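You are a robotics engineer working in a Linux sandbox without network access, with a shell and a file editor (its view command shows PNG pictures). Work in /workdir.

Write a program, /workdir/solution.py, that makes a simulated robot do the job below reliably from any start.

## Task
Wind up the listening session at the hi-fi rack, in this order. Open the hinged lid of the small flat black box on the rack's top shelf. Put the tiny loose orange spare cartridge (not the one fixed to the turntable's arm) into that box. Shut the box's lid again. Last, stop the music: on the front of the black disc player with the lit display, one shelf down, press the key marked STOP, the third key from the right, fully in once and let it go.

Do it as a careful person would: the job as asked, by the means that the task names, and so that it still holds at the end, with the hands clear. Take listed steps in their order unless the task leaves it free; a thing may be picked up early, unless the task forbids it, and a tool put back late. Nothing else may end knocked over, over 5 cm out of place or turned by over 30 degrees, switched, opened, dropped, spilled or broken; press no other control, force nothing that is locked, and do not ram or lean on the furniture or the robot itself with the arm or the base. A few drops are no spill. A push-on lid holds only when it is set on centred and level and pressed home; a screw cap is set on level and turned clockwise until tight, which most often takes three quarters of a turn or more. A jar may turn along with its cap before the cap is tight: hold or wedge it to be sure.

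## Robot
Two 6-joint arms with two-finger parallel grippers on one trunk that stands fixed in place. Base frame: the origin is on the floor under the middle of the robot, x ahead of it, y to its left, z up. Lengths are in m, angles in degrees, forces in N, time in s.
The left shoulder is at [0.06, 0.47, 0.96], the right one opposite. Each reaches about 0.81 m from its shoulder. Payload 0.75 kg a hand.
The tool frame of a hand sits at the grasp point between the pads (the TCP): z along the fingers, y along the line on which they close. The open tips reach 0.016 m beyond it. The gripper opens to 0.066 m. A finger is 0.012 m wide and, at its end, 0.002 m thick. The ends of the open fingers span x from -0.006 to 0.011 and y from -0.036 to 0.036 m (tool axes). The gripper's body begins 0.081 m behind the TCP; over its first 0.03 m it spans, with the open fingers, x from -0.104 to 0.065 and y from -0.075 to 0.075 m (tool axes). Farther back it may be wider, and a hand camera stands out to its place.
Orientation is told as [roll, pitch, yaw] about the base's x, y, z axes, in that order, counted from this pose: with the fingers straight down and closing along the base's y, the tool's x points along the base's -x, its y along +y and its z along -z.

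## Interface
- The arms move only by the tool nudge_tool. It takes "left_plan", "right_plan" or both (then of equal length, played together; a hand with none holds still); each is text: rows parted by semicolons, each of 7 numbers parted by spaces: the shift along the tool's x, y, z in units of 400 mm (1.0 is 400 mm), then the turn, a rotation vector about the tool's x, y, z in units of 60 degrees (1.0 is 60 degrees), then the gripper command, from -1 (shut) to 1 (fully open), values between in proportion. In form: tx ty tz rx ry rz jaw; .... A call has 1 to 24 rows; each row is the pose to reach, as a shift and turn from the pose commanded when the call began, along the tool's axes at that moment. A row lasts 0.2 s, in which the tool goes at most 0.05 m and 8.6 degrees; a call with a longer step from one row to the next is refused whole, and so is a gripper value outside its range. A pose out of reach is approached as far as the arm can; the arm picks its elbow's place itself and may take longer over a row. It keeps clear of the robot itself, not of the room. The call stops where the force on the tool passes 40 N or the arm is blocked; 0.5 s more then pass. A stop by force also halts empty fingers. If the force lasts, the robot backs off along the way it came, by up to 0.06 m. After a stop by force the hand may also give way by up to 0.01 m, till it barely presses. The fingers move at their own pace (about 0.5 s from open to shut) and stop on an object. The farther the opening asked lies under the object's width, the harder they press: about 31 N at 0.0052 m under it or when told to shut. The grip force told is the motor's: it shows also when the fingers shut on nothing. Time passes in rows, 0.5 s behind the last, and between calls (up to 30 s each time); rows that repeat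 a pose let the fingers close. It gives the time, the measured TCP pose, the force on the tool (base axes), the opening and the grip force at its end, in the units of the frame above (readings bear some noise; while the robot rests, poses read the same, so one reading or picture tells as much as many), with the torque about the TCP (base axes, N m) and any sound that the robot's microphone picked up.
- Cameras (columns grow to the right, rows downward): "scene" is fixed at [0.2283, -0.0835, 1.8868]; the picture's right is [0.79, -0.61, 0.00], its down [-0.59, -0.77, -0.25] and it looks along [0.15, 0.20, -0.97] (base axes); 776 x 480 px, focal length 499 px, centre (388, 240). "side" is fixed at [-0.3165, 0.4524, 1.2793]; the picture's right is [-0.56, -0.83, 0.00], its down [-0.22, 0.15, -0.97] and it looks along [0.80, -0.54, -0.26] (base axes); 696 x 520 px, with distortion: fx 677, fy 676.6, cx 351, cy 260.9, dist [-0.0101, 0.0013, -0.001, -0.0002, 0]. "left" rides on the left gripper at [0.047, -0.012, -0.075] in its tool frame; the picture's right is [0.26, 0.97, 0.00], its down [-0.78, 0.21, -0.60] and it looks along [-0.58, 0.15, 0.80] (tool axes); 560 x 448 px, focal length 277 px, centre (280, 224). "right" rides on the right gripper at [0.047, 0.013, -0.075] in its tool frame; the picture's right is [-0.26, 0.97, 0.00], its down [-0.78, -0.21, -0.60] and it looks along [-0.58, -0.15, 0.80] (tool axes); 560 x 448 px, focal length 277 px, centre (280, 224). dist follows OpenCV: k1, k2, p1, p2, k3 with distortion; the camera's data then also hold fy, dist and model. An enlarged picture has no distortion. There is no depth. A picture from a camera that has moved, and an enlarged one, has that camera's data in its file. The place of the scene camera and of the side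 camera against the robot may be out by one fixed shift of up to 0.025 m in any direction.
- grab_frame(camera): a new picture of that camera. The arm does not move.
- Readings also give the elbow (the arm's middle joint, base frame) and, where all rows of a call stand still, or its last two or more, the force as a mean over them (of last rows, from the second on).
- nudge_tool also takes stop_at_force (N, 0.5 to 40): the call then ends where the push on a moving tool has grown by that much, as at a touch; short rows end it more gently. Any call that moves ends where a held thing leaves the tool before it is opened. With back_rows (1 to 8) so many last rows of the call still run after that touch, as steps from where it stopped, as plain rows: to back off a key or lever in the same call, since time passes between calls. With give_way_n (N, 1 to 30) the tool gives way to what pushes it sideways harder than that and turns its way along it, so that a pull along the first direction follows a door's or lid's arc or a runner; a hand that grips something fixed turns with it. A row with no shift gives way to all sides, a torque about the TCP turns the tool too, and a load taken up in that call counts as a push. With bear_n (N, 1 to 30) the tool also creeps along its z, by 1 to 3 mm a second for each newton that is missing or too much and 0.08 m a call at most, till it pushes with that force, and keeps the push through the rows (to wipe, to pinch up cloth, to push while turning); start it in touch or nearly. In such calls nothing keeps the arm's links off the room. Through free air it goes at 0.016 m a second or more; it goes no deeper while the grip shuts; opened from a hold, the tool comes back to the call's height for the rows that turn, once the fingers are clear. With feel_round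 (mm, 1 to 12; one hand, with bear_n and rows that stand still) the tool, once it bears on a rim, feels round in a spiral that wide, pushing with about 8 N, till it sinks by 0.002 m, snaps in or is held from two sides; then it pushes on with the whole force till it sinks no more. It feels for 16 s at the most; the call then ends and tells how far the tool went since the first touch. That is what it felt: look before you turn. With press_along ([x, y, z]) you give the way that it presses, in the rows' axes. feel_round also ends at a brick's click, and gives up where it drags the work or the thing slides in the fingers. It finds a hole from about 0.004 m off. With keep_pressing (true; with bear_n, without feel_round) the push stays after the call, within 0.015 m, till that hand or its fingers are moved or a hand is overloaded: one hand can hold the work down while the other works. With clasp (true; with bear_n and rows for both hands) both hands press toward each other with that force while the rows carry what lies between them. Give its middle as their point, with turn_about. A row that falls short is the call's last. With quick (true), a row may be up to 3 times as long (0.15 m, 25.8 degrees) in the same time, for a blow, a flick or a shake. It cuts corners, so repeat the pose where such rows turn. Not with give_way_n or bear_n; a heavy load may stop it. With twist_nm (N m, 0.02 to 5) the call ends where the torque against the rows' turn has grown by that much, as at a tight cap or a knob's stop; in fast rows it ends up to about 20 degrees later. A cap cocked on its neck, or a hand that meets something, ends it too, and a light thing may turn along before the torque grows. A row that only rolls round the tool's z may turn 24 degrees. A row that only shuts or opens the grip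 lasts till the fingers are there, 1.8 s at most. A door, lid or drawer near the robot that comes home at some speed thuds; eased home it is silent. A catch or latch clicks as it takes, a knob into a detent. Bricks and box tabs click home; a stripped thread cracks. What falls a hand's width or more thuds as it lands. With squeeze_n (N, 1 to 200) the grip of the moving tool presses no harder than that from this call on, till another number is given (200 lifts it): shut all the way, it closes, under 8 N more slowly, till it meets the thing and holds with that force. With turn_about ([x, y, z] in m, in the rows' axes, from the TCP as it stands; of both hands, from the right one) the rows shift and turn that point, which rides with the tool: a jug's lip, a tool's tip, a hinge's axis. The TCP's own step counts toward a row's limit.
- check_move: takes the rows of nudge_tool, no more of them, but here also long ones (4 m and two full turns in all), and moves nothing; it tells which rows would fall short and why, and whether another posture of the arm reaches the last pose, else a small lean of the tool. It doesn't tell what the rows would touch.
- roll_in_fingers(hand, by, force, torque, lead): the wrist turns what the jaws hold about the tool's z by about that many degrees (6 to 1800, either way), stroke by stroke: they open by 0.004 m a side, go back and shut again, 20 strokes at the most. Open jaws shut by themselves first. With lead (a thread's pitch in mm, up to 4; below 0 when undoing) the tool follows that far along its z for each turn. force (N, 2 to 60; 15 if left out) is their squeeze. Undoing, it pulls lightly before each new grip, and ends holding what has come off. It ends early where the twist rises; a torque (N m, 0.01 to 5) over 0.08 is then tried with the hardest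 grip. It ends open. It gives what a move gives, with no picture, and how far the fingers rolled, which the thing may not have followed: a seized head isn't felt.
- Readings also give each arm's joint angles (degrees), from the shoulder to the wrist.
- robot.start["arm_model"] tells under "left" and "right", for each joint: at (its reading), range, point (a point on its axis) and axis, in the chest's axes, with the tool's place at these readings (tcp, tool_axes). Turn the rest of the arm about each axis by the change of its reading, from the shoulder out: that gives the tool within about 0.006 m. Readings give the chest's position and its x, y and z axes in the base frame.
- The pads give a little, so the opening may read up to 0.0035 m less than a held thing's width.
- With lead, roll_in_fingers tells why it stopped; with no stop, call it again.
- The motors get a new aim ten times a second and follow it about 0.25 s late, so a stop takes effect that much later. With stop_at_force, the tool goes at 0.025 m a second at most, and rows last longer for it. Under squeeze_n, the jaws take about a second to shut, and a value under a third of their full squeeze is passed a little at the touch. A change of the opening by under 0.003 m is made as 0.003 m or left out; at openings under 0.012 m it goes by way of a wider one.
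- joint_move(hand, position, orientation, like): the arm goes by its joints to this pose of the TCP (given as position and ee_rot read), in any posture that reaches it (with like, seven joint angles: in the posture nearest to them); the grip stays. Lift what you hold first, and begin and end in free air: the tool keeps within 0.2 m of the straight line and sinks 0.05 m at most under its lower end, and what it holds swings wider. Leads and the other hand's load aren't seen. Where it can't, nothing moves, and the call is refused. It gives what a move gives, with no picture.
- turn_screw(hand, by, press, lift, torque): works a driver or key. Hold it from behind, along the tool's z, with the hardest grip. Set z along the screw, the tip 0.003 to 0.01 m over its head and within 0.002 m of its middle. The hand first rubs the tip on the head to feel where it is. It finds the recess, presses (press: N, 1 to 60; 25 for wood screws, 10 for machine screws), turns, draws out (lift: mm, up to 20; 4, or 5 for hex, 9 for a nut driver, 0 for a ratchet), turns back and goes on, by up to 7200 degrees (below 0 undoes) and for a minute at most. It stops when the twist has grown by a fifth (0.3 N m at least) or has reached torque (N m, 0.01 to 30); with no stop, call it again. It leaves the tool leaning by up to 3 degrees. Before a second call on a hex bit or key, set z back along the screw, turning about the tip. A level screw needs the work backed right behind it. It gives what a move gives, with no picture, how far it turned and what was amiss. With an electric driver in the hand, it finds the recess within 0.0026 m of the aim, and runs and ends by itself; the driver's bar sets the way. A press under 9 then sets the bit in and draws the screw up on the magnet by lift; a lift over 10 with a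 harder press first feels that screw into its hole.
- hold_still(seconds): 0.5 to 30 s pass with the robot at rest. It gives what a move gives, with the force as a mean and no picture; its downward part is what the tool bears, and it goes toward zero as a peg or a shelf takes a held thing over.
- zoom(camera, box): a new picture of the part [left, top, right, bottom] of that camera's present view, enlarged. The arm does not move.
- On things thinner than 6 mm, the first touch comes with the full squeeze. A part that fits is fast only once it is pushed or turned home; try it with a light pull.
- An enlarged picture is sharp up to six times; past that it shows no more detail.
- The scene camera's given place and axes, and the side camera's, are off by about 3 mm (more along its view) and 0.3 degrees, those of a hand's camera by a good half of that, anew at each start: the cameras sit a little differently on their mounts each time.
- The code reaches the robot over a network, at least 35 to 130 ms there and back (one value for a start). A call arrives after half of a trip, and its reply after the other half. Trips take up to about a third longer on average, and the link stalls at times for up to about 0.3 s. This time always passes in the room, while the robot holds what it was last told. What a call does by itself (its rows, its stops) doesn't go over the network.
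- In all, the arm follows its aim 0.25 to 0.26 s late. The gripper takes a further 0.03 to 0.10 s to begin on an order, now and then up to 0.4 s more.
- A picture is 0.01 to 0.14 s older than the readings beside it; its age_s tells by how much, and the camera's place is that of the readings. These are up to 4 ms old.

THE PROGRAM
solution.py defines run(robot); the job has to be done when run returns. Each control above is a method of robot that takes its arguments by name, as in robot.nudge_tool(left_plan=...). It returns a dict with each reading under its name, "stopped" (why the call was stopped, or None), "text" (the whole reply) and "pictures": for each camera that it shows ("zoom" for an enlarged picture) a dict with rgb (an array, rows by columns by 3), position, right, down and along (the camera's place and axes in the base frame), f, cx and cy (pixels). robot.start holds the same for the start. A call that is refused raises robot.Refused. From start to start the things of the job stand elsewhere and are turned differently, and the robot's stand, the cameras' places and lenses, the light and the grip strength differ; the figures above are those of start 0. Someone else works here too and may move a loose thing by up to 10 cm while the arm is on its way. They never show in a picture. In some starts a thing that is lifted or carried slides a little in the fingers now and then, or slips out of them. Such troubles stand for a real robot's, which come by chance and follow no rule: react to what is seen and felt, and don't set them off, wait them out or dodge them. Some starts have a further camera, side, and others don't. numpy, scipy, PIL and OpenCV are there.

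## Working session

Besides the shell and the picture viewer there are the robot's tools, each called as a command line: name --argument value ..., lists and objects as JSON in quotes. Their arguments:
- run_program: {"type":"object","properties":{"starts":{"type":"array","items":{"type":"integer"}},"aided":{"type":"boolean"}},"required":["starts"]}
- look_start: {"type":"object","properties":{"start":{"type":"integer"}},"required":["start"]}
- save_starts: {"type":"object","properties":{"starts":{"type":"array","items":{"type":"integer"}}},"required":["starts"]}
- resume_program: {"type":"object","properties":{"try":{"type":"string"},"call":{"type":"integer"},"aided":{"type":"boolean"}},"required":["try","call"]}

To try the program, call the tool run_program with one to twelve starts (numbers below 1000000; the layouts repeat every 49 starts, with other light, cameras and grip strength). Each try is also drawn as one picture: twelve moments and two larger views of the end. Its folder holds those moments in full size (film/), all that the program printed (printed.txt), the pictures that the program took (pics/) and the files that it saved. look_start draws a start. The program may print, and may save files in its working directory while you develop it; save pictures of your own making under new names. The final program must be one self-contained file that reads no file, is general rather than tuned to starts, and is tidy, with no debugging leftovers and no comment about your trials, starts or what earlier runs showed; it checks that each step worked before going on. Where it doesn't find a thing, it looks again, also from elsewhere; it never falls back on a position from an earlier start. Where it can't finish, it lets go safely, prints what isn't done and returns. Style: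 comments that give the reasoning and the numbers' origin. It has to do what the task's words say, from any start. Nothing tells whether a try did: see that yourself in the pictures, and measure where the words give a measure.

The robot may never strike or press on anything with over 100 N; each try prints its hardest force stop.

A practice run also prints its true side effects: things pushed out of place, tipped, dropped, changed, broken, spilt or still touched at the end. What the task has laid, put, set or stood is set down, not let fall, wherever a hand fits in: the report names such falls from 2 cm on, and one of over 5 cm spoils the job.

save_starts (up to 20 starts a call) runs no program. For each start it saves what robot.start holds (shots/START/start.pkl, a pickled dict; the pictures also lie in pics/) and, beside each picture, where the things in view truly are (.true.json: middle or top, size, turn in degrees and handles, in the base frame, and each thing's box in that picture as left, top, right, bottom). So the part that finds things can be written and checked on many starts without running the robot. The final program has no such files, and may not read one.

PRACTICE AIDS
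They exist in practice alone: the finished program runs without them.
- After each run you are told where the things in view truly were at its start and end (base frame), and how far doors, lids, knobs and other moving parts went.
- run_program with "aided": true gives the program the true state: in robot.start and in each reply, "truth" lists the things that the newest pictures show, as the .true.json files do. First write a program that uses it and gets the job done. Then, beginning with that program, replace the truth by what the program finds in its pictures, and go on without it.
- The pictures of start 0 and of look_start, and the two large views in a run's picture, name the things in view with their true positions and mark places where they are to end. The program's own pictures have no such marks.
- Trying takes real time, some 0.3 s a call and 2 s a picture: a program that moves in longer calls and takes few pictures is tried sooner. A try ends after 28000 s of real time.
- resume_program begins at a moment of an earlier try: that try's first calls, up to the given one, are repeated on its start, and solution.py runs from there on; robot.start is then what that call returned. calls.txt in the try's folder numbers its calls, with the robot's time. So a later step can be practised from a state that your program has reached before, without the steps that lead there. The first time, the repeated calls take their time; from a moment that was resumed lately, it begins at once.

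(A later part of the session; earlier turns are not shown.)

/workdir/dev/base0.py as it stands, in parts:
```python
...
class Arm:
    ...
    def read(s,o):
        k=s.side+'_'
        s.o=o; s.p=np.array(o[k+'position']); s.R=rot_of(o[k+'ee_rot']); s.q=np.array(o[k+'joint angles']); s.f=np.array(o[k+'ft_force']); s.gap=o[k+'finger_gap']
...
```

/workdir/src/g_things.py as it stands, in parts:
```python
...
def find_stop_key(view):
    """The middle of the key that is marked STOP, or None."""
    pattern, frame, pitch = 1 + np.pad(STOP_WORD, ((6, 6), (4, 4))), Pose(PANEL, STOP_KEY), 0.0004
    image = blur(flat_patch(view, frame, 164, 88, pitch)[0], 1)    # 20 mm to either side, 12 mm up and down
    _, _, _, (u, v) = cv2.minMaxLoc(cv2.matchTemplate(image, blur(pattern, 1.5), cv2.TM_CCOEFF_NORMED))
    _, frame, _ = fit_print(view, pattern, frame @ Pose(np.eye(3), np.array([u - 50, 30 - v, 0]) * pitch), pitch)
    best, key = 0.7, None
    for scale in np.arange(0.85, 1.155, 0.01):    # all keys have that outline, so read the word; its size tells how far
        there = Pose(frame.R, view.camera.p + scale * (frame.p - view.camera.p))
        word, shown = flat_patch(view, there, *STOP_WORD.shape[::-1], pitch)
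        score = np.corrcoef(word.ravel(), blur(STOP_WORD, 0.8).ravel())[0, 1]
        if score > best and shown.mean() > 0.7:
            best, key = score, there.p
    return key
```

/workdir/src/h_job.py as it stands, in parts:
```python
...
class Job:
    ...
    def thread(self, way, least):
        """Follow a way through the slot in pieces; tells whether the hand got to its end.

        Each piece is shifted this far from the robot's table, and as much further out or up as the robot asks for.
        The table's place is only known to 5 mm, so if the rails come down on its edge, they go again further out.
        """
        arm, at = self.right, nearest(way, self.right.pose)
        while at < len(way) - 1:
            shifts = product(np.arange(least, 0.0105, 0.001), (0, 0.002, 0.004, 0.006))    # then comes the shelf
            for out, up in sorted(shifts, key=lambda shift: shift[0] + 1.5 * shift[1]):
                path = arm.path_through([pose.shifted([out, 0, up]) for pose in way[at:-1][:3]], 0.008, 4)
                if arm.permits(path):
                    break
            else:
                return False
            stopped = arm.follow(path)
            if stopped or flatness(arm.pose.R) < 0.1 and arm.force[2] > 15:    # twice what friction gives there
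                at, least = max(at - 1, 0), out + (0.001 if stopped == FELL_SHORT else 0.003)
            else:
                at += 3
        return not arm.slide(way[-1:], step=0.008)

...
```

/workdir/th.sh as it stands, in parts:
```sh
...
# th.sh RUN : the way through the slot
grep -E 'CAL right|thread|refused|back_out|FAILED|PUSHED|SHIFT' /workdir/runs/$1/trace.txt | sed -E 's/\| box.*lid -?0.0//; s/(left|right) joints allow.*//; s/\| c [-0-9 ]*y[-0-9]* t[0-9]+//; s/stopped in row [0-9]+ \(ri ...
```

```bash
cd /workdir; for s in 43 190 239 39 33 299 263 266; do echo == $s; grep -v WAY runs/094_start$s/trace.txt | sed -E 's/\| box.*lid -?0.0//; s/(left|right) joints allow.*//; s/\| c [-0-9 ]*y[-0-9]* t[0-9]+//; s/stops so far.*//; s/the right (.*) leant on something, up to/LEAN \1/; s/  +/ /g' | awk '/refused/{r++;next} /CAL right|LEAN|STOP|KEY|FAILED|click|free_tip|PUSHED/ || (/^thread/ && $14>12){print (r?"r"r:"  "),$0} {r=0}' | cut -c1-140; done
```

```text
== 43
   CAL right 6 [-0.92 0.11 0.11 4.58 0.13 1.28] [-3.5 9.5 -4. ] 0.17049936160925655
   thread:1412 r n4 t136 tip -40 -238 -172 h1 d74 g0 f 0 -1 -1 STOP out of reach 
   KEYAT [ 13. -355.3 -183.4]
   push_key:1470 r n2 t160 tip 15 -354 -186 h0 d56 g0 f -9 -7 9 KEY 1.2 heard: click
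   push_key:1473 r n3 t161 tip 16 -354 -187 h0 d56 g0 f -12 -7 0 KEY 2.0 
   PUSHED True
   free_tip:1488 r n6 t163 tip 14 -355 -187 h0 d56 g0 f 0 -5 0 STOP stopped in row 6 (right hand): the force on the tool passed its limit 
   free_tip:1488 r n10 t166 tip 8 -356 -183 h-35 d54 g0 f -4 -11 6 
== 190
   CAL right 6 [-1.36 -0.05 -0.05 4.58 0.28 0.8 ] [-1. 9. -5.] 0.1761066076679339
   thread:1412 r n4 t124 tip -95 -238 -146 h-179 d82 g0 f -8 -11 0 STOP out of reach 
   thread:1412 r n5 t126 tip -97 -239 -147 h179 d82 g0 f 3 4 -2 LEAN wrist 5 N
r21 thread:1412 r n4 t134 tip -67 -235 -153 h17 d88 g0 f -1 0 9 LEAN wrist 20 N
r17 thread:1412 r n4 t137 tip -57 -238 -165 h1 d84 g0 f 0 0 4 LEAN wrist 14 N
   KEYAT [ 16.4 -357.4 -183.5]
   push_key:1470 r n2 t164 tip 15 -357 -184 h0 d55 g0 f -8 -7 9 KEY 1.0 heard: click
   push_key:1473 r n3 t165 tip 17 -357 -184 h0 d55 g0 f -13 -7 1 KEY 2.0 
   PUSHED True
   free_tip:1488 r n5 t166 tip 11 -359 -185 h0 d54 g0 f 6 8 -9 
== 239
   CAL right 6 [-1.24 -0.05 -0.05 4.56 0.35 0.97] [-2. 6. -4.] 0.24201444985989817
   thread:1412 r n4 t114 tip -128 -239 -138 h178 d82 g0 f -1 -4 -1 STOP out of reach 
   KEYAT [ 15.6 -352.3 -183.1]
   push_key:1470 r n2 t150 tip 15 -351 -185 h0 d54 g0 f -6 -8 9 KEY 0.3 
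   push_key:1470 r n2 t151 tip 17 -351 -185 h0 d54 g0 f -7 -6 8 KEY 2.0 heard: click
   push_key:1473 r n3 t152 tip 17 -351 -186 h0 d55 g0 f -16 -5 3 KEY 2.0 
   PUSHED True
   free_tip:1488 r n5 t154 tip 10 -353 -186 h0 d54 g0 f 5 8 -12 
== 39
   CAL right 6 [-0.13 -0.1 -0.1 -0.86 -1.55 0.8 ] [ 6.5 -3.5 -2. ] 0.16045327127571865
   KEYAT [ 17.2 -352.3 -180.2]
   push_key:1470 r n2 t154 tip 17 -352 -183 h0 d55 g0 f -8 -5 8 KEY 1.3 heard: click
   push_key:1473 r n3 t155 tip 18 -353 -185 h0 d55 g0 f -10 -2 0 KEY 2.0 
   PUSHED True
   free_tip:1488 r n5 t157 tip 17 -354 -185 h0 d55 g0 f 0 0 3 STOP stopped in row 5 (right hand): the force on the tool passed its limit 
   free_tip:1488 r n10 t160 tip 12 -353 -182 h-35 d54 g0 f -4 -10 5 
== 33
   CAL right 6 [-0.9 -0.09 -0.09 2.64 -0.78 -2.11] [7. 1.5 0. ] 0.19000458000718987
r13 thread:1412 r n5 t124 tip -81 -237 -154 h173 d87 g0 f 2 5 6 LEAN wrist 11 N
r4 thread:1412 r n4 t126 tip -70 -239 -165 h2 d87 g0 f 2 5 4 LEAN wrist 12 N
   KEYAT [ 15.6 -348.3 -184.6]
   push_key:1470 r n2 t148 tip 12 -349 -186 h0 d55 g0 f -8 -8 7 KEY 0.2 
   push_key:1470 r n2 t149 tip 14 -349 -187 h0 d55 g0 f -9 -6 9 KEY 1.9 heard: click
   push_key:1473 r n3 t150 tip 15 -348 -187 h0 d55 g0 f -14 -5 6 KEY 2.0 
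   PUSHED True
   free_tip:1488 r n5 t152 tip 8 -349 -187 h0 d55 g0 f 6 7 -12 
== 299
   CAL right 6 [ 0.79 -0.06 -0.06 -2.17 1.3 -0.97] [-3. 0. 0.] 0.3117457801692162
   thread:1412 r n4 t112 tip -93 -237 -147 h176 d84 g0 f 5 15 0 
   thread:1412 r n4 t114 tip -87 -233 -144 h157 d87 g0 f 0 -2 1 STOP out of reach 
   thread:1412 r n4 t117 tip -66 -240 -160 h2 d86 g0 f 6 13 -5 
   KEYAT [ 18. -351.6 -185.4]
   push_key:1470 r n2 t140 tip 15 -350 -185 h0 d54 g0 f -8 -9 7 KEY 0.5 
   push_key:1470 r n2 t141 tip 17 -349 -186 h0 d55 g0 f -10 -9 7 KEY 1.9 heard: click
   push_key:1473 r n3 t142 tip 17 -348 -187 h0 d55 g0 f -15 -11 10 KEY 2.0 
   PUSHED True
   free_tip:1488 r n6 t144 tip 15 -350 -188 h0 d55 g0 f 18 14 -17 
   free_tip:1488 r n10 t146 tip 11 -352 -184 h-35 d55 g0 f -4 -12 5 
== 263
   CAL right 6 [ 0.56 -0.1 -0.1 -2.11 1.02 2.13] [-5. 5.5 -2.5] 0.24142727060678085
   thread:1412 r n5 t120 tip -90 -234 -144 h173 d84 g0 f -3 -6 0 STOP out of reach 
   KEYAT [ 15.5 -360.1 -183.4]
   push_key:1470 r n2 t148 tip 19 -360 -184 h0 d55 g0 f -9 -7 9 KEY 1.1 heard: click
   push_key:1473 r n3 t149 tip 21 -360 -185 h0 d55 g0 f -15 -5 0 KEY 2.0 
   PUSHED True
   free_tip:1488 r n5 t151 tip 14 -363 -185 h0 d55 g0 f 5 6 -11 
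== 266
   CAL right 6 [-0.42 0.04 0.04 0.68 0.6 1.14] [-1.5 4.5 -1.5] 0.22079617993204873
   thread:1412 r n5 t129 tip -89 -236 -148 h175 d84 g0 f 2 2 0 STOP out of reach 
   KEYAT [ 17.2 -353.8 -186.5]
   push_key:1470 r n2 t158 tip 18 -354 -187 h0 d54 g0 f -9 -6 9 KEY 1.7 heard: click
   push_key:1473 r n3 t159 tip 19 -354 -188 h0 d55 g0 f -15 -7 3 KEY 2.0 
   PUSHED True
   free_tip:1488 r n5 t161 tip 12 -354 -187 h0 d54 g0 f 5 6 -9 
```

```bash
cd /workdir; python3 - <<'EOF'
p='src/g_things.py'; s=open(p).read()
s=s.replace('''    best, key = 0.7, None
    for scale in np.arange(0.85, 1.155, 0.01):    # all keys have that outline, so read the word; its size tells how far
''','''    best, key = 0.7, None    # all keys have that outline, so the word alone has to match this well
    for scale in np.arange(0.85, 1.155, 0.01):    # its size tells how far along the ray it is, to some 2 mm
''')
open(p,'w').write(s)
p='src/h_job.py'; s=open(p).read()
s=s.replace('''(0, 0.002, 0.004, 0.006))    # then comes the shelf
''','''(0, 0.002, 0.004, 0.006))    # the shelf allows no more
''')
open(p,'w').write(s)
EOF
awk 'length>120' src/*.py; sed -n '/^def find_stop_key/,$p' src/g_things.py; sed -n '/def thread/,/def back_out/p' src/h_job.py; cat src/*.py > solution.py; python3 -c "import solution; print('ok')"; rm -rf src_ctx14c; cp -r src src_ctx14c; md5sum solution.py; grep -nE 'open\(|pickle|truth|import ' solution.py
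```

```text
def find_stop_key(view):
    """The middle of the key that is marked STOP, or None."""
    pattern, frame, pitch = 1 + np.pad(STOP_WORD, ((6, 6), (4, 4))), Pose(PANEL, STOP_KEY), 0.0004
    image = blur(flat_patch(view, frame, 164, 88, pitch)[0], 1)    # 20 mm to either side, 12 mm up and down
    _, _, _, (u, v) = cv2.minMaxLoc(cv2.matchTemplate(image, blur(pattern, 1.5), cv2.TM_CCOEFF_NORMED))
    _, frame, _ = fit_print(view, pattern, frame @ Pose(np.eye(3), np.array([u - 50, 30 - v, 0]) * pitch), pitch)
    best, key = 0.7, None    # all keys have that outline, so the word alone has to match this well
    for scale in np.arange(0.85, 1.155, 0.01):    # its size tells how far along the ray it is, to some 2 mm
        there = Pose(frame.R, view.camera.p + scale * (frame.p - view.camera.p))
        word, shown = flat_patch(view, there, *STOP_WORD.shape[::-1], pitch)
        score = np.corrcoef(word.ravel(), blur(STOP_WORD, 0.8).ravel())[0, 1]
        if score > best and shown.mean() > 0.7:
            best, key = score, there.p
    return key
    def thread(self, way, least):
        """Follow a way through the slot in pieces; tells whether the hand got to its end.

        Each piece is shifted this far from the robot's table, and as much further out or up as the robot asks for.
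        The table's place is only known to 5 mm, so if the rails come down on its edge, they go again further out.
        """
        arm, at = self.right, nearest(way, self.right.pose)
        while at < len(way) - 1:
            shifts = product(np.arange(least, 0.0105, 0.001), (0, 0.002, 0.004, 0.006))    # the shelf allows no more
            for out, up in sorted(shifts, key=lambda shift: shift[0] + 1.5 * shift[1]):
                path = arm.path_through([pose.shifted([out, 0, up]) for pose in way[at:-1][:3]], 0.008, 4)
                if arm.permits(path):
                    break
            else:
                return False
            stopped = arm.follow(path)
            if stopped or flatness(arm.pose.R) < 0.1 and arm.force[2] > 15:    # twice what friction gives there
                at, least = max(at - 1, 0), out + (0.001 if stopped == FELL_SHORT else 0.003)
            else:
                at += 3
        return not arm.slide(way[-1:], step=0.008)

    def back_out(self, way):
ok
7b24a7741585b99ad933f1a94d4eba00  solution.py
11:from contextlib import suppress
12:from itertools import product
14:import cv2
15:import numpy as np
16:from scipy.optimize import least_squares
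17:from scipy.sparse import coo_matrix
18:from scipy.sparse.csgraph import dijkstra
19:from scipy.spatial.transform import Rotation
```

run_program --starts '[1003,1019,1031,1040,1046,1056,1072,1085,1092,1112,1127,1152]'

```text
start 1003: the program ran to its end; ended at 350 s after 186 calls; force stops 0; side effects: none; picture: runs/095_start1003/film.png
truly, at the start (base frame, m): stylus box lid middle [0.423, 0.202, 0.916], turned to -0.0 degrees (shut 0.0, open 105.0); spare cartridge middle [0.407, -0.13, 0.893], turned -90.0 degrees; stylus box middle [0.422, 0.202, 0.899], turned 96.0 degrees; disc player stop key middle [0.448, -0.208, 0.701], slid to -0.0 (shut 0.0, open 0.002); brass weight middle [0.465, 0.086, 0.986], turned -90.0 degrees; black turntable speed key middle [0.465, -0.221, 0.98], slid to -0.0 (shut 0.0, open 0.002); black turntable start key middle [0.465, -0.261, 0.98], slid to -0.0 (shut 0.0, open 0.002); turntable lid middle [0.621, -0.096, 1.028], turned to -0.0 degrees (shut 0.0, open 75.0); record middle [0.64, -0.046, 0.995], turned -90.0 degrees; black turntable platter middle [0.64, -0.046, 0.981], turned to -0.0 degrees (shut 0.0, open 360.0); black turntable middle [0.627, -0.096, 0.952], turned -90.0 degrees
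truly, at the end (base frame, m): stylus box lid middle [0.422, 0.204, 0.916], turned to -0.0 degrees (shut 0.0, open 105.0); spare cartridge middle [0.434, 0.194, 0.899], turned 171.0 degrees; stylus box middle [0.421, 0.204, 0.899], turned 103.0 degrees; disc player stop key middle [0.448, -0.208, 0.701], slid to -0.0 (shut 0.0, open 0.002); black turntable start key middle [0.465, -0.261, 0.98], slid to -0.0 (shut 0.0, open 0.002); black turntable speed key middle [0.465, -0.221, 0.98], slid to -0.0 (shut 0.0, open 0.002)
truly, parts that move: stylus box lid turns from 0 (shut) to 105 (open) degrees: -0 at the start, -0 to 90 on the way, -0 at the end; disc player stop key slides from 0 (shut) to 2 (open) mm: -0 at the start, -0 to 2 on the way, -0 at the end; black turntable speed key slides from 0 (shut) to 2 (open) mm: -0 at the start, -0 to -0 on the way, -0 at the end; black turntable start key slides from 0 (shut) to 2 (open) mm: -0 at the start, -0 to -0 on the way, -0 at the end; turntable lid turns from 0 (shut) to 75 (open) degrees: -0 at the start, -0 to -0 on the way, -0 at the end; black turntable platter turns from 0 (shut) to 360 (open) degrees: -0 at the start, -0 to -0 on the way, 0 at the end; disc player open key slides from 0 (shut) to 2 (open) mm: -0 at the start, -0 to -0 on the way, -0 at the end; disc tray slides from 0 (shut) to 150 (open) mm: 0 at the start, 0 to 0 on the way, 0 at the end
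Done.

start 1019: the program ran to its end; ended at 424 s after 241 calls; force stops 0; side effects: none; picture: runs/095_start1019/film.png
truly, at the start (base frame, m): stylus box lid middle [0.329, 0.215, 0.916], turned to -0.0 degrees (shut 0.0, open 105.0); spare cartridge middle [0.307, -0.13, 0.893], turned -90.0 degrees; stylus box middle [0.33, 0.215, 0.899], turned -81.0 degrees; disc player stop key middle [0.348, -0.208, 0.701], slid to -0.0 (shut 0.0, open 0.002); brass weight middle [0.365, 0.086, 0.986], turned -90.0 degrees; black turntable start key middle [0.365, -0.261, 0.98], slid to -0.0 (shut 0.0, open 0.002); black turntable speed key middle [0.365, -0.221, 0.98], slid to -0.0 (shut 0.0, open 0.002); black turntable cue lever middle [0.582, -0.276, 0.985], turned to -0.0 degrees (shut 0.0, open 50.0); record middle [0.54, -0.046, 0.995], turned -90.0 degrees; black turntable platter middle [0.54, -0.046, 0.981], turned to -0.0 degrees (shut 0.0, open 360.0); turntable lid middle [0.521, -0.096, 1.028], turned to -0.0 degrees (shut 0.0, open 75.0); fir cone middle [0.401, -0.828, 0.967], turned -96.0 degrees; black turntable arm tube middle [0.636, -0.246, 1.022], turned to -0.1 degrees (shut 0.0, open 14.0); fir cone middle [0.39, -0.015, 0.791], turned -86.0 degrees; black turntable tonearm middle [0.643, -0.246, 1.016], turned to -0.0 degrees (shut 0.0, open 51.0); black turntable middle [0.527, -0.096, 0.952], turned -90.0 degrees
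truly, at the end (base frame, m): stylus box lid middle [0.329, 0.215, 0.916], turned to -0.0 degrees (shut 0.0, open 105.0); spare cartridge middle [0.316, 0.226, 0.899], turned -6.0 degrees; stylus box middle [0.33, 0.215, 0.899], turned -78.0 degrees; disc player stop key middle [0.348, -0.208, 0.701], slid to -0.0 (shut 0.0, open 0.002); disc player open key middle [0.348, -0.08, 0.701], slid to -0.0 (shut 0.0, open 0.002); disc player play key middle [0.348, -0.13, 0.701], slid to -0.0 (shut 0.0, open 0.002); disc player pause key middle [0.348, -0.17, 0.701], slid to -0.0 (shut 0.0, open 0.002); fir cone middle [0.39, -0.015, 0.791], turned -86.0 degrees; disc tray middle [0.441, 0.025, 0.726], slid to 0.0 (shut 0.0, open 0.15); disc player power key middle [0.348, 0.085, 0.675], slid to -0.0 (shut 0.0, open 0.002); disc player middle [0.525, -0.1, 0.698], turned -90.0 degrees; black turntable speed key middle [0.365, -0.221, 0.98], slid to -0.0 (shut 0.0, open 0.002); black turntable middle [0.527, -0.096, 0.952], turned -90.0 degrees; black turntable start key middle [0.365, -0.261, 0.98], slid to -0.0 (shut 0.0, open 0.002); audio converter middle [0.475, -0.102, 0.439], turned -90.0 degrees; brass weight middle [0.365, 0.086, 0.986], turned -90.0 degrees
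truly, parts that move: stylus box lid turns from 0 (shut) to 105 (open) degrees: -0 at the start, -0 to 90 on the way, -0 at the end; disc player stop key slides from 0 (shut) to 2 (open) mm: -0 at the start, -0 to 2 on the way, -0 at the end; black turntable start key slides from 0 (shut) to 2 (open) mm: -0 at the start, -0 to -0 on the way, -0 at the end; black turntable speed key slides from 0 (shut) to 2 (open) mm: -0 at the start, -0 to -0 on the way, -0 at the end; black turntable cue lever turns from 0 (shut) to 50 (open) degrees: -0 at the start, -0 to -0 on the way, -0 at the end; black turntable platter turns from 0 (shut) to 360 (open) degrees: -0 at the start, -0 to -0 on the way, 0 at the end; turntable lid turns from 0 (shut) to 75 (open) degrees: -0 at the start, -0 to -0 on the way, -0 at the end; black turntable arm tube turns from 0 (shut) to 14 (open) degrees: -0.1 at the start, -0.1 to -0.1 on the way, -0.1 at the end
Done.

start 1031: the program ran to its end; ended at 395 s after 203 calls; force stops 0; side effects: none; picture: runs/095_start1031/film.png
truly, at the start (base frame, m): stylus box lid middle [0.392, 0.167, 0.916], turned to -0.0 degrees (shut 0.0, open 105.0); spare cartridge middle [0.357, -0.18, 0.893], turned -90.0 degrees; stylus box middle [0.391, 0.167, 0.899], turned 85.0 degrees; disc player stop key middle [0.398, -0.258, 0.701], slid to -0.0 (shut 0.0, open 0.002); brass weight middle [0.415, 0.036, 0.986], turned -90.0 degrees; black turntable speed key middle [0.415, -0.271, 0.98], slid to -0.0 (shut 0.0, open 0.002); black turntable start key middle [0.415, -0.311, 0.98], slid to -0.0 (shut 0.0, open 0.002); turntable lid middle [0.571, -0.146, 1.028], turned to -0.0 degrees (shut 0.0, open 75.0); record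 middle [0.59, -0.096, 0.995], turned -90.0 degrees; black turntable platter middle [0.59, -0.096, 0.981], turned to -0.0 degrees (shut 0.0, open 360.0); black turntable middle [0.577, -0.146, 0.952], turned -90.0 degrees; fir cone middle [0.45, -0.24, 0.789], turned -88.0 degrees; black turntable cue lever middle [0.632, -0.326, 0.985], turned to -0.0 degrees (shut 0.0, open 50.0)
truly, at the end (base frame, m): stylus box lid middle [0.396, 0.167, 0.916], turned to -0.0 degrees (shut 0.0, open 105.0); spare cartridge middle [0.405, 0.156, 0.899], turned 158.0 degrees; stylus box middle [0.395, 0.167, 0.899], turned 88.0 degrees; disc player stop key middle [0.398, -0.258, 0.701], slid to -0.0 (shut 0.0, open 0.002); black turntable start key middle [0.415, -0.311, 0.98], slid to -0.0 (shut 0.0, open 0.002); black turntable speed key middle [0.415, -0.271, 0.98], slid to -0.0 (shut 0.0, open 0.002)
truly, parts that move: stylus box lid turns from 0 (shut) to 105 (open) degrees: -0 at the start, -0 to 90 on the way, -0 at the end; disc player stop key slides from 0 (shut) to 2 (open) mm: -0 at the start, -0 to 2 on the way, -0 at the end; black turntable speed key slides from 0 (shut) to 2 (open) mm: -0 at the start, -0 to -0 on the way, -0 at the end; black turntable start key slides from 0 (shut) to 2 (open) mm: -0 at the start, -0 to -0 on the way, -0 at the end; turntable lid turns from 0 (shut) to 75 (open) degrees: -0 at the start, -0 to -0 on the way, -0 at the end; black turntable platter turns from 0 (shut) to 360 (open) degrees: -0 at the start, -0 to -0 on the way, 0 at the end; black turntable cue lever turns from 0 (shut) to 50 (open) degrees: -0 at the start, -0 to -0 on the way, -0 at the end; disc player open key slides from 0 (shut) to 2 (open) mm: -0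 at the start, -0 to -0 on the way, -0 at the end
Done.

start 1040: the program ran to its end; ended at 349 s after 187 calls; force stops 0; side effects: none; picture: runs/095_start1040/film.png
truly, at the start (base frame, m): stylus box lid middle [0.546, 0.251, 0.916], turned to -0.0 degrees (shut 0.0, open 105.0); spare cartridge middle [0.454, -0.118, 0.893], turned -174.0 degrees; stylus box middle [0.547, 0.251, 0.899], turned -96.0 degrees; disc player stop key middle [0.498, -0.158, 0.701], slid to -0.0 (shut 0.0, open 0.002); brass weight middle [0.515, 0.136, 0.986], turned -90.0 degrees; black turntable start key middle [0.515, -0.211, 0.98], slid to -0.0 (shut 0.0, open 0.002); black turntable speed key middle [0.515, -0.171, 0.98], slid to -0.0 (shut 0.0, open 0.002); fir cone middle [0.551, -0.778, 0.967], turned -96.0 degrees
truly, at the end (base frame, m): stylus box lid middle [0.552, 0.245, 0.916], turned to -0.0 degrees (shut 0.0, open 105.0); spare cartridge middle [0.54, 0.251, 0.899], turned -121.0 degrees; stylus box middle [0.553, 0.245, 0.899], turned -99.0 degrees; disc player stop key middle [0.498, -0.158, 0.701], slid to -0.0 (shut 0.0, open 0.002); black turntable start key middle [0.515, -0.211, 0.98], slid to -0.0 (shut 0.0, open 0.002)
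truly, parts that move: stylus box lid turns from 0 (shut) to 105 (open) degrees: -0 at the start, -0 to 90 on the way, -0 at the end; disc player stop key slides from 0 (shut) to 2 (open) mm: -0 at the start, -0 to 2 on the way, -0 at the end; black turntable start key slides from 0 (shut) to 2 (open) mm: -0 at the start, -0 to -0 on the way, -0 at the end; black turntable speed key slides from 0 (shut) to 2 (open) mm: -0 at the start, -0 to -0 on the way, -0 at the end; black turntable platter turns from 0 (shut) to 360 (open) degrees: -0 at the start, -0 to -0 on the way, 0 at the end; turntable lid turns from 0 (shut) to 75 (open) degrees: -0 at the start, -0 to -0 on the way, -0 at the end; disc tray slides from 0 (shut) to 150 (open) mm: 0 at the start, 0 to 0 on the way, 0 at the end; disc player open key slides from 0 (shut) to 2 (open) mm: -0 at the start, -0 to -0 on the way, -0 at the end
Done.

start 1046: the program ran to its end; ended at 357 s after 187 calls; force stops 0; side effects: none; picture: runs/095_start1046/film.png
truly, at the start (base frame, m): stylus box lid middle [0.51, 0.306, 0.916], turned to -0.0 degrees (shut 0.0, open 105.0); spare cartridge middle [0.452, 0.004, 0.893], turned -175.0 degrees; stylus box middle [0.511, 0.306, 0.899], turned -96.0 degrees; disc player stop key middle [0.498, -0.108, 0.701], slid to -0.0 (shut 0.0, open 0.002); brass weight middle [0.515, 0.186, 0.986], turned -90.0 degrees; fir cone middle [0.551, -0.728, 0.967], turned -96.0 degrees; black turntable start key middle [0.515, -0.161, 0.98], slid to -0.0 (shut 0.0, open 0.002); black turntable speed key middle [0.515, -0.121, 0.98], slid to -0.0 (shut 0.0, open 0.002)
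truly, at the end (base frame, m): stylus box lid middle [0.512, 0.302, 0.916], turned to -0.0 degrees (shut 0.0, open 105.0); spare cartridge middle [0.498, 0.304, 0.899], turned -111.0 degrees; stylus box middle [0.513, 0.302, 0.899], turned -91.0 degrees; disc player stop key middle [0.498, -0.108, 0.701], slid to -0.0 (shut 0.0, open 0.002); brass weight middle [0.515, 0.186, 0.986], turned -90.0 degrees; fir cone middle [0.551, -0.728, 0.967], turned -96.0 degrees
truly, parts that move: stylus box lid turns from 0 (shut) to 105 (open) degrees: -0 at the start, -0 to 90 on the way, -0 at the end; disc player stop key slides from 0 (shut) to 2 (open) mm: -0 at the start, -0 to 2 on the way, -0 at the end; black turntable start key slides from 0 (shut) to 2 (open) mm: -0 at the start, -0 to -0 on the way, -0 at the end; black turntable speed key slides from 0 (shut) to 2 (open) mm: -0 at the start, -0 to -0 on the way, -0 at the end; black turntable platter turns from 0 (shut) to 360 (open) degrees: -0 at the start, -0 to -0 on the way, 0 at the end; turntable lid turns from 0 (shut) to 75 (open) degrees: -0 at the start, -0 to -0 on the way, -0 at the end; disc tray slides from 0 (shut) to 150 (open) mm: 0 at the start, 0 to 0 on the way, 0 at the end; disc player open key slides from 0 (shut) to 2 (open) mm: -0 at the start, -0 to -0 on the way, -0 at the end
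Done.

start 1056: the program ran to its end; ended at 473 s after 253 calls; force stops 0; side effects: none; picture: runs/095_start1056/film.png
truly, at the start (base frame, m): stylus box lid middle [0.533, 0.257, 0.916], turned to -0.0 degrees (shut 0.0, open 105.0); spare cartridge middle [0.507, -0.08, 0.893], turned -90.0 degrees; stylus box middle [0.532, 0.257, 0.899], turned 101.0 degrees; disc player stop key middle [0.548, -0.158, 0.701], slid to -0.0 (shut 0.0, open 0.002); brass weight middle [0.565, 0.136, 0.986], turned -90.0 degrees; black turntable start key middle [0.565, -0.211, 0.98], slid to -0.0 (shut 0.0, open 0.002); black turntable speed key middle [0.565, -0.171, 0.98], slid to -0.0 (shut 0.0, open 0.002)
truly, at the end (base frame, m): stylus box lid middle [0.532, 0.264, 0.916], turned to -0.0 degrees (shut 0.0, open 105.0); spare cartridge middle [0.544, 0.26, 0.899], turned 179.0 degrees; stylus box middle [0.531, 0.263, 0.899], turned 109.0 degrees; disc player stop key middle [0.548, -0.158, 0.701], slid to -0.0 (shut 0.0, open 0.002)
truly, parts that move: stylus box lid turns from 0 (shut) to 105 (open) degrees: -0 at the start, -0 to 90 on the way, -0 at the end; disc player stop key slides from 0 (shut) to 2 (open) mm: -0 at the start, -0 to 2 on the way, -0 at the end; black turntable start key slides from 0 (shut) to 2 (open) mm: -0 at the start, -0 to -0 on the way, -0 at the end; black turntable speed key slides from 0 (shut) to 2 (open) mm: -0 at the start, -0 to -0 on the way, -0 at the end; turntable lid turns from 0 (shut) to 75 (open) degrees: -0 at the start, -0 to -0 on the way, -0 at the end; black turntable platter turns from 0 (shut) to 360 (open) degrees: -0 at the start, -0 to -0 on the way, 0 at the end; disc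 tray slides from 0 (shut) to 150 (open) mm: 0 at the start, 0 to 0 on the way, 0 at the end; disc player open key slides from 0 (shut) to 2 (open) mm: -0 at the start, -0 to -0 on the way, -0 at the end
Done.

start 1072: the program ran to its end; ended at 394 s after 283 calls; force stops 0; side effects: none; picture: runs/095_start1072/film.png
truly, at the start (base frame, m): stylus box lid middle [0.329, 0.195, 0.916], turned to -0.0 degrees (shut 0.0, open 105.0); spare cartridge middle [0.3, -0.195, 0.893], turned 143.0 degrees; stylus box middle [0.33, 0.195, 0.899], turned -90.0 degrees; brass weight middle [0.365, 0.086, 0.986], turned -90.0 degrees; black turntable start key middle [0.365, -0.261, 0.98], slid to -0.0 (shut 0.0, open 0.002); black turntable speed key middle [0.365, -0.221, 0.98], slid to -0.0 (shut 0.0, open 0.002); black turntable cue lever middle [0.582, -0.276, 0.985], turned to -0.0 degrees (shut 0.0, open 50.0); record middle [0.54, -0.046, 0.995], turned -90.0 degrees; black turntable platter middle [0.54, -0.046, 0.981], turned to -0.0 degrees (shut 0.0, open 360.0); turntable lid middle [0.521, -0.096, 1.028], turned to -0.0 degrees (shut 0.0, open 75.0); fir cone middle [0.401, -0.828, 0.967], turned -96.0 degrees; black turntable arm tube middle [0.636, -0.246, 1.022], turned to -0.1 degrees (shut 0.0, open 14.0); fir cone middle [0.39, -0.015, 0.791], turned -86.0 degrees; black turntable tonearm middle [0.643, -0.246, 1.016], turned to -0.0 degrees (shut 0.0, open 51.0); black turntable middle [0.527, -0.096, 0.952], turned -90.0 degrees
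truly, at the end (base frame, m): stylus box lid middle [0.332, 0.193, 0.916], turned to -0.0 degrees (shut 0.0, open 105.0); spare cartridge middle [0.321, 0.199, 0.899], turned -125.0 degrees; stylus box middle [0.333, 0.193, 0.899], turned -94.0 degrees; disc player open key middle [0.348, -0.08, 0.701], slid to -0.0 (shut 0.0, open 0.002); disc player play key middle [0.348, -0.13, 0.701], slid to -0.0 (shut 0.0, open 0.002); disc player pause key middle [0.348, -0.17, 0.701], slid to -0.0 (shut 0.0, open 0.002); fir cone middle [0.39, -0.015, 0.791], turned -86.0 degrees; fir cone middle [0.4, -0.19, 0.789], turned -88.0 degrees; fir cone middle [0.445, -0.088, 0.79], turned -93.0 degrees; disc tray middle [0.441, 0.025, 0.726], slid to 0.0 (shut 0.0, open 0.15); disc player middle [0.525, -0.1, 0.698], turned -90.0 degrees; black turntable speed key middle [0.365, -0.221, 0.98], slid to -0.0 (shut 0.0, open 0.002); black turntable middle [0.527, -0.096, 0.952], turned -90.0 degrees; audio converter middle [0.475, -0.102, 0.439], turned -90.0 degrees; black turntable start key middle [0.365, -0.261, 0.98], slid to -0.0 (shut 0.0, open 0.002); brass weight middle [0.365, 0.086, 0.986], turned -90.0 degrees
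truly, parts that move: stylus box lid turns from 0 (shut) to 105 (open) degrees: -0 at the start, -0 to 90 on the way, -0 at the end; black turntable start key slides from 0 (shut) to 2 (open) mm: -0 at the start, -0 to -0 on the way, -0 at the end; black turntable speed key slides from 0 (shut) to 2 (open) mm: -0 at the start, -0 to -0 on the way, -0 at the end; black turntable cue lever turns from 0 (shut) to 50 (open) degrees: -0 at the start, -0 to -0 on the way, -0 at the end; black turntable platter turns from 0 (shut) to 360 (open) degrees: -0 at the start, -0 to -0 on the way, 0 at the end; turntable lid turns from 0 (shut) to 75 (open) degrees: -0 at the start, -0 to -0 on the way, -0 at the end; black turntable arm tube turns from 0 (shut) to 14 (open) degrees: -0.1 at the start, -0.1 to -0.1 on the way, -0.1 at the end; black turntable tonearm turns from 0 (shut) to 51 (open) degrees: -0 at the start, -0 to -0 on the way, -0 at the end
Done.

start 1085: the program ran to its end; ended at 365 s after 185 calls; force stops 0; side effects: none; picture: runs/095_start1085/film.png
truly, at the start (base frame, m): stylus box lid middle [0.41, 0.159, 0.916], turned to -0.0 degrees (shut 0.0, open 105.0); spare cartridge middle [0.357, -0.18, 0.893], turned -90.0 degrees; stylus box middle [0.411, 0.159, 0.899], turned -103.0 degrees; disc player stop key middle [0.398, -0.258, 0.701], slid to -0.0 (shut 0.0, open 0.002); brass weight middle [0.415, 0.036, 0.986], turned -90.0 degrees; black turntable speed key middle [0.415, -0.271, 0.98], slid to -0.0 (shut 0.0, open 0.002); black turntable start key middle [0.415, -0.311, 0.98], slid to -0.0 (shut 0.0, open 0.002); turntable lid middle [0.571, -0.146, 1.028], turned to -0.0 degrees (shut 0.0, open 75.0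); record middle [0.59, -0.096, 0.995], turned -90.0 degrees; black turntable platter middle [0.59, -0.096, 0.981], turned to -0.0 degrees (shut 0.0, open 360.0); black turntable middle [0.577, -0.146, 0.952], turned -90.0 degrees; fir cone middle [0.44, -0.065, 0.791], turned -86.0 degrees; fir cone middle [0.45, -0.24, 0.789], turned -88.0 degrees; black turntable cue lever middle [0.632, -0.326, 0.985], turned to -0.0 degrees (shut 0.0, open 50.0)
truly, at the end (base frame, m): stylus box lid middle [0.405, 0.164, 0.916], turned to -0.0 degrees (shut 0.0, open 105.0); spare cartridge middle [0.402, 0.176, 0.899], turned -50.0 degrees; stylus box middle [0.406, 0.164, 0.899], turned -108.0 degrees; disc player stop key middle [0.398, -0.258, 0.701], slid to -0.0 (shut 0.0, open 0.002); black turntable start key middle [0.415, -0.311, 0.98], slid to -0.0 (shut 0.0, open 0.002); black turntable speed key middle [0.415, -0.271, 0.98], slid to -0.0 (shut 0.0, open 0.002)
truly, parts that move: stylus box lid turns from 0 (shut) to 105 (open) degrees: -0 at the start, -0 to 90.1 on the way, -0 at the end; disc player stop key slides from 0 (shut) to 2 (open) mm: -0 at the start, -0 to 2 on the way, -0 at the end; black turntable speed key slides from 0 (shut) to 2 (open) mm: -0 at the start, -0 to -0 on the way, -0 at the end; black turntable start key slides from 0 (shut) to 2 (open) mm: -0 at the start, -0 to -0 on the way, -0 at the end; turntable lid turns from 0 (shut) to 75 (open) degrees: -0 at the start, -0 to -0 on the way, -0 at the end; black turntable platter turns from 0 (shut) to 360 (open) degrees: -0 at the start, -0 to -0 on the way, 0 at the end; black turntable cue lever turns from 0 (shut) to 50 (open) degrees: -0 at the start, -0 to -0 on the way,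 -0 at the end; disc tray slides from 0 (shut) to 150 (open) mm: 0 at the start, 0 to 0 on the way, 0 at the end
Done.

start 1092: the program ran to its end; ended at 362 s after 196 calls; force stops 0; side effects: none; picture: runs/095_start1092/film.png
truly, at the start (base frame, m): stylus box lid middle [0.49, 0.259, 0.916], turned to -0.0 degrees (shut 0.0, open 105.0); spare cartridge middle [0.457, -0.08, 0.893], turned -90.0 degrees; stylus box middle [0.491, 0.259, 0.899], turned -97.0 degrees; disc player stop key middle [0.498, -0.158, 0.701], slid to -0.0 (shut 0.0, open 0.002); brass weight middle [0.515, 0.136, 0.986], turned -90.0 degrees; black turntable start key middle [0.515, -0.211, 0.98], slid to -0.0 (shut 0.0, open 0.002); black turntable speed key middle [0.515, -0.171, 0.98], slid to -0.0 (shut 0.0, open 0.002); fir cone middle [0.551, -0.778, 0.967], turned -96.0 degrees
truly, at the end (base frame, m): stylus box lid middle [0.49, 0.254, 0.916], turned to -0.0 degrees (shut 0.0, open 105.0); spare cartridge middle [0.479, 0.268, 0.899], turned -30.0 degrees; stylus box middle [0.491, 0.253, 0.899], turned -101.0 degrees; disc player stop key middle [0.498, -0.158, 0.701], slid to -0.0 (shut 0.0, open 0.002); black turntable start key middle [0.515, -0.211, 0.98], slid to -0.0 (shut 0.0, open 0.002)
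truly, parts that move: stylus box lid turns from 0 (shut) to 105 (open) degrees: -0 at the start, -0 to 90 on the way, -0 at the end; disc player stop key slides from 0 (shut) to 2 (open) mm: -0 at the start, -0 to 2 on the way, -0 at the end; black turntable start key slides from 0 (shut) to 2 (open) mm: -0 at the start, -0 to -0 on the way, -0 at the end; black turntable speed key slides from 0 (shut) to 2 (open) mm: -0 at the start, -0 to -0 on the way, -0 at the end; black turntable platter turns from 0 (shut) to 360 (open) degrees: -0 at the start, -0 to -0 on the way, 0 at the end; turntable lid turns from 0 (shut) to 75 (open) degrees: -0 at the start, -0 to -0 on the way, -0 at the end; disc tray slides from 0 (shut) to 150 (open) mm: 0 at the start, 0 to 0 on the way, 0 at the end; disc player open key slides from 0 (shut) to 2 (open) mm: -0 at the start, -0 to -0 on the way, -0 at the end
Done.

start 1112: the program ran to its end; ended at 375 s after 198 calls; force stops 0; side effects: none; picture: runs/095_start1112/film.png
truly, at the start (base frame, m): stylus box lid middle [0.529, 0.295, 0.916], turned to -0.0 degrees (shut 0.0, open 105.0); spare cartridge middle [0.502, 0.01, 0.893], turned -3.0 degrees; stylus box middle [0.53, 0.295, 0.899], turned -90.0 degrees; disc player stop key middle [0.548, -0.108, 0.701], slid to -0.0 (shut 0.0, open 0.002); brass weight middle [0.565, 0.186, 0.986], turned -90.0 degrees; fir cone middle [0.601, -0.728, 0.967], turned -96.0 degrees; black turntable start key middle [0.565, -0.161, 0.98], slid to -0.0 (shut 0.0, open 0.002)
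truly, at the end (base frame, m): stylus box lid middle [0.533, 0.294, 0.916], turned to -0.0 degrees (shut 0.0, open 105.0); spare cartridge middle [0.498, 0.28, 0.899], turned 77.0 degrees; stylus box middle [0.534, 0.294, 0.899], turned -86.0 degrees; disc player stop key middle [0.548, -0.108, 0.701], slid to -0.0 (shut 0.0, open 0.002)
truly, parts that move: stylus box lid turns from 0 (shut) to 105 (open) degrees: -0 at the start, -0 to 90 on the way, -0 at the end; disc player stop key slides from 0 (shut) to 2 (open) mm: -0 at the start, -0 to 2 on the way, -0 at the end; black turntable start key slides from 0 (shut) to 2 (open) mm: -0 at the start, -0 to -0 on the way, -0 at the end; turntable lid turns from 0 (shut) to 75 (open) degrees: -0 at the start, -0 to -0 on the way, -0 at the end; black turntable platter turns from 0 (shut) to 360 (open) degrees: -0 at the start, -0 to -0 on the way, 0 at the end; black turntable speed key slides from 0 (shut) to 2 (open) mm: -0 at the start, -0 to -0 on the way, -0 at the end; disc tray slides from 0 (shut) to 150 (open) mm: 0 at the start, 0 to 0 on the way, 0 at the end; disc player open key slides from 0 (shut) to 2 (open) mm: -0 at the start, -0 to -0 on the way, -0 at the end
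Done.

start 1127: the program ran to its end; ended at 467 s after 243 calls; force stops 0; side effects: none; picture: runs/095_start1127/film.png
truly, at the start (base frame, m): stylus box lid middle [0.475, 0.267, 0.916], turned to -0.0 degrees (shut 0.0, open 105.0); spare cartridge middle [0.453, -0.126, 0.893], turned -163.0 degrees; stylus box middle [0.476, 0.267, 0.899], turned -90.0 degrees; disc player stop key middle [0.498, -0.158, 0.701], slid to -0.0 (shut 0.0, open 0.002); brass weight middle [0.515, 0.136, 0.986], turned -90.0 degrees; black turntable start key middle [0.515, -0.211, 0.98], slid to -0.0 (shut 0.0, open 0.002); black turntable speed key middle [0.515, -0.171, 0.98], slid to -0.0 (shut 0.0, open 0.002); fir cone middle [0.551, -0.778, 0.967], turned -96.0 degrees
truly, at the end (base frame, m): stylus box lid middle [0.477, 0.271, 0.916], turned to -0.0 degrees (shut 0.0, open 105.0); spare cartridge middle [0.506, 0.26, 0.899], turned -108.0 degrees; stylus box middle [0.478, 0.271, 0.899], turned -88.0 degrees; disc player stop key middle [0.498, -0.158, 0.701], slid to -0.0 (shut 0.0, open 0.002); black turntable start key middle [0.515, -0.211, 0.98], slid to -0.0 (shut 0.0, open 0.002)
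truly, parts that move: stylus box lid turns from 0 (shut) to 105 (open) degrees: -0 at the start, -0 to 90 on the way, -0 at the end; disc player stop key slides from 0 (shut) to 2 (open) mm: -0 at the start, -0 to 2 on the way, -0 at the end; black turntable start key slides from 0 (shut) to 2 (open) mm: -0 at the start, -0 to -0 on the way, -0 at the end; black turntable speed key slides from 0 (shut) to 2 (open) mm: -0 at the start, -0 to -0 on the way, -0 at the end; black turntable platter turns from 0 (shut) to 360 (open) degrees: -0 at the start, -0 to -0 on the way, 0 at the end; turntable lid turns from 0 (shut) to 75 (open) degrees: -0 at the start, -0 to -0 on the way, -0 at the end; disc tray slides from 0 (shut) to 150 (open) mm: 0 at the start, 0 to 0 on the way, 0 at the end; disc player open key slides from 0 (shut) to 2 (open) mm: -0 at the start, -0 to -0 on the way, -0 at the end
Done.

start 1152: the program ran to its end; ended at 376 s after 202 calls; force stops 0; side effects: none; picture: runs/095_start1152/film.png
truly, at the start (base frame, m): stylus box lid middle [0.529, 0.195, 0.916], turned to -0.0 degrees (shut 0.0, open 105.0); spare cartridge middle [0.504, -0.124, 0.893], turned 179.0 degrees; stylus box middle [0.53, 0.195, 0.899], turned -90.0 degrees; disc player stop key middle [0.548, -0.208, 0.701], slid to -0.0 (shut 0.0, open 0.002); brass weight middle [0.565, 0.086, 0.986], turned -90.0 degrees; black turntable speed key middle [0.565, -0.221, 0.98], slid to -0.0 (shut 0.0, open 0.002); black turntable start key middle [0.565, -0.261, 0.98], slid to -0.0 (shut 0.0, open 0.002); fir cone middle [0.603, 0.822, 0.967], turned -86.0 degrees
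truly, at the end (base frame, m): stylus box lid middle [0.559, 0.205, 0.916], turned to -0.0 degrees (shut 0.0, open 105.0); spare cartridge middle [0.548, 0.209, 0.899], turned -83.0 degrees; stylus box middle [0.56, 0.205, 0.899], turned -87.0 degrees; disc player stop key middle [0.548, -0.208, 0.701], slid to -0.0 (shut 0.0, open 0.002); black turntable start key middle [0.565, -0.261, 0.98], slid to -0.0 (shut 0.0, open 0.002)
truly, parts that move: stylus box lid turns from 0 (shut) to 105 (open) degrees: -0 at the start, -0 to 90 on the way, -0 at the end; disc player stop key slides from 0 (shut) to 2 (open) mm: -0 at the start, -0 to 2 on the way, -0 at the end; black turntable speed key slides from 0 (shut) to 2 (open) mm: -0 at the start, -0 to -0 on the way, -0 at the end; black turntable start key slides from 0 (shut) to 2 (open) mm: -0 at the start, -0 to -0 on the way, -0 at the end; turntable lid turns from 0 (shut) to 75 (open) degrees: -0 at the start, -0 to -0 on the way, -0 at the end; black turntable platter turns from 0 (shut) to 360 (open) degrees: -0 at the start, -0 to -0 on the way, 0 at the end; disc tray slides from 0 (shut) to 150 (open) mm: 0 at the start, 0 to 0 on the way, 0 at the end; disc player open key slides from 0 (shut) to 2 (open) mm: -0 at the start, -0 to -0 on the way, -0 at the end
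Done.
```

```bash
cd /workdir; md5sum solution.py; cat src/*.py | md5sum; wc -l solution.py; ls -d */ | head -50; ls -d */095* 2>/dev/null; ls -d 095* 2>/dev/null
```

```text
7b24a7741585b99ad933f1a94d4eba00  solution.py
7b24a7741585b99ad933f1a94d4eba00  -
1670 solution.py
__pycache__/
dev/
pics/
runs/
shots/
src/
src_ctx11/
src_ctx12/
src_ctx13a/
src_ctx13b/
src_ctx14a/
src_ctx14b/
src_ctx14c/
src_ctx8/
src_old/
start0/
runs/095_start1003
runs/095_start1019
runs/095_start1031
runs/095_start1040
runs/095_start1046
runs/095_start1056
runs/095_start1072
runs/095_start1085
runs/095_start1092
runs/095_start1112
runs/095_start1127
runs/095_start1152
```

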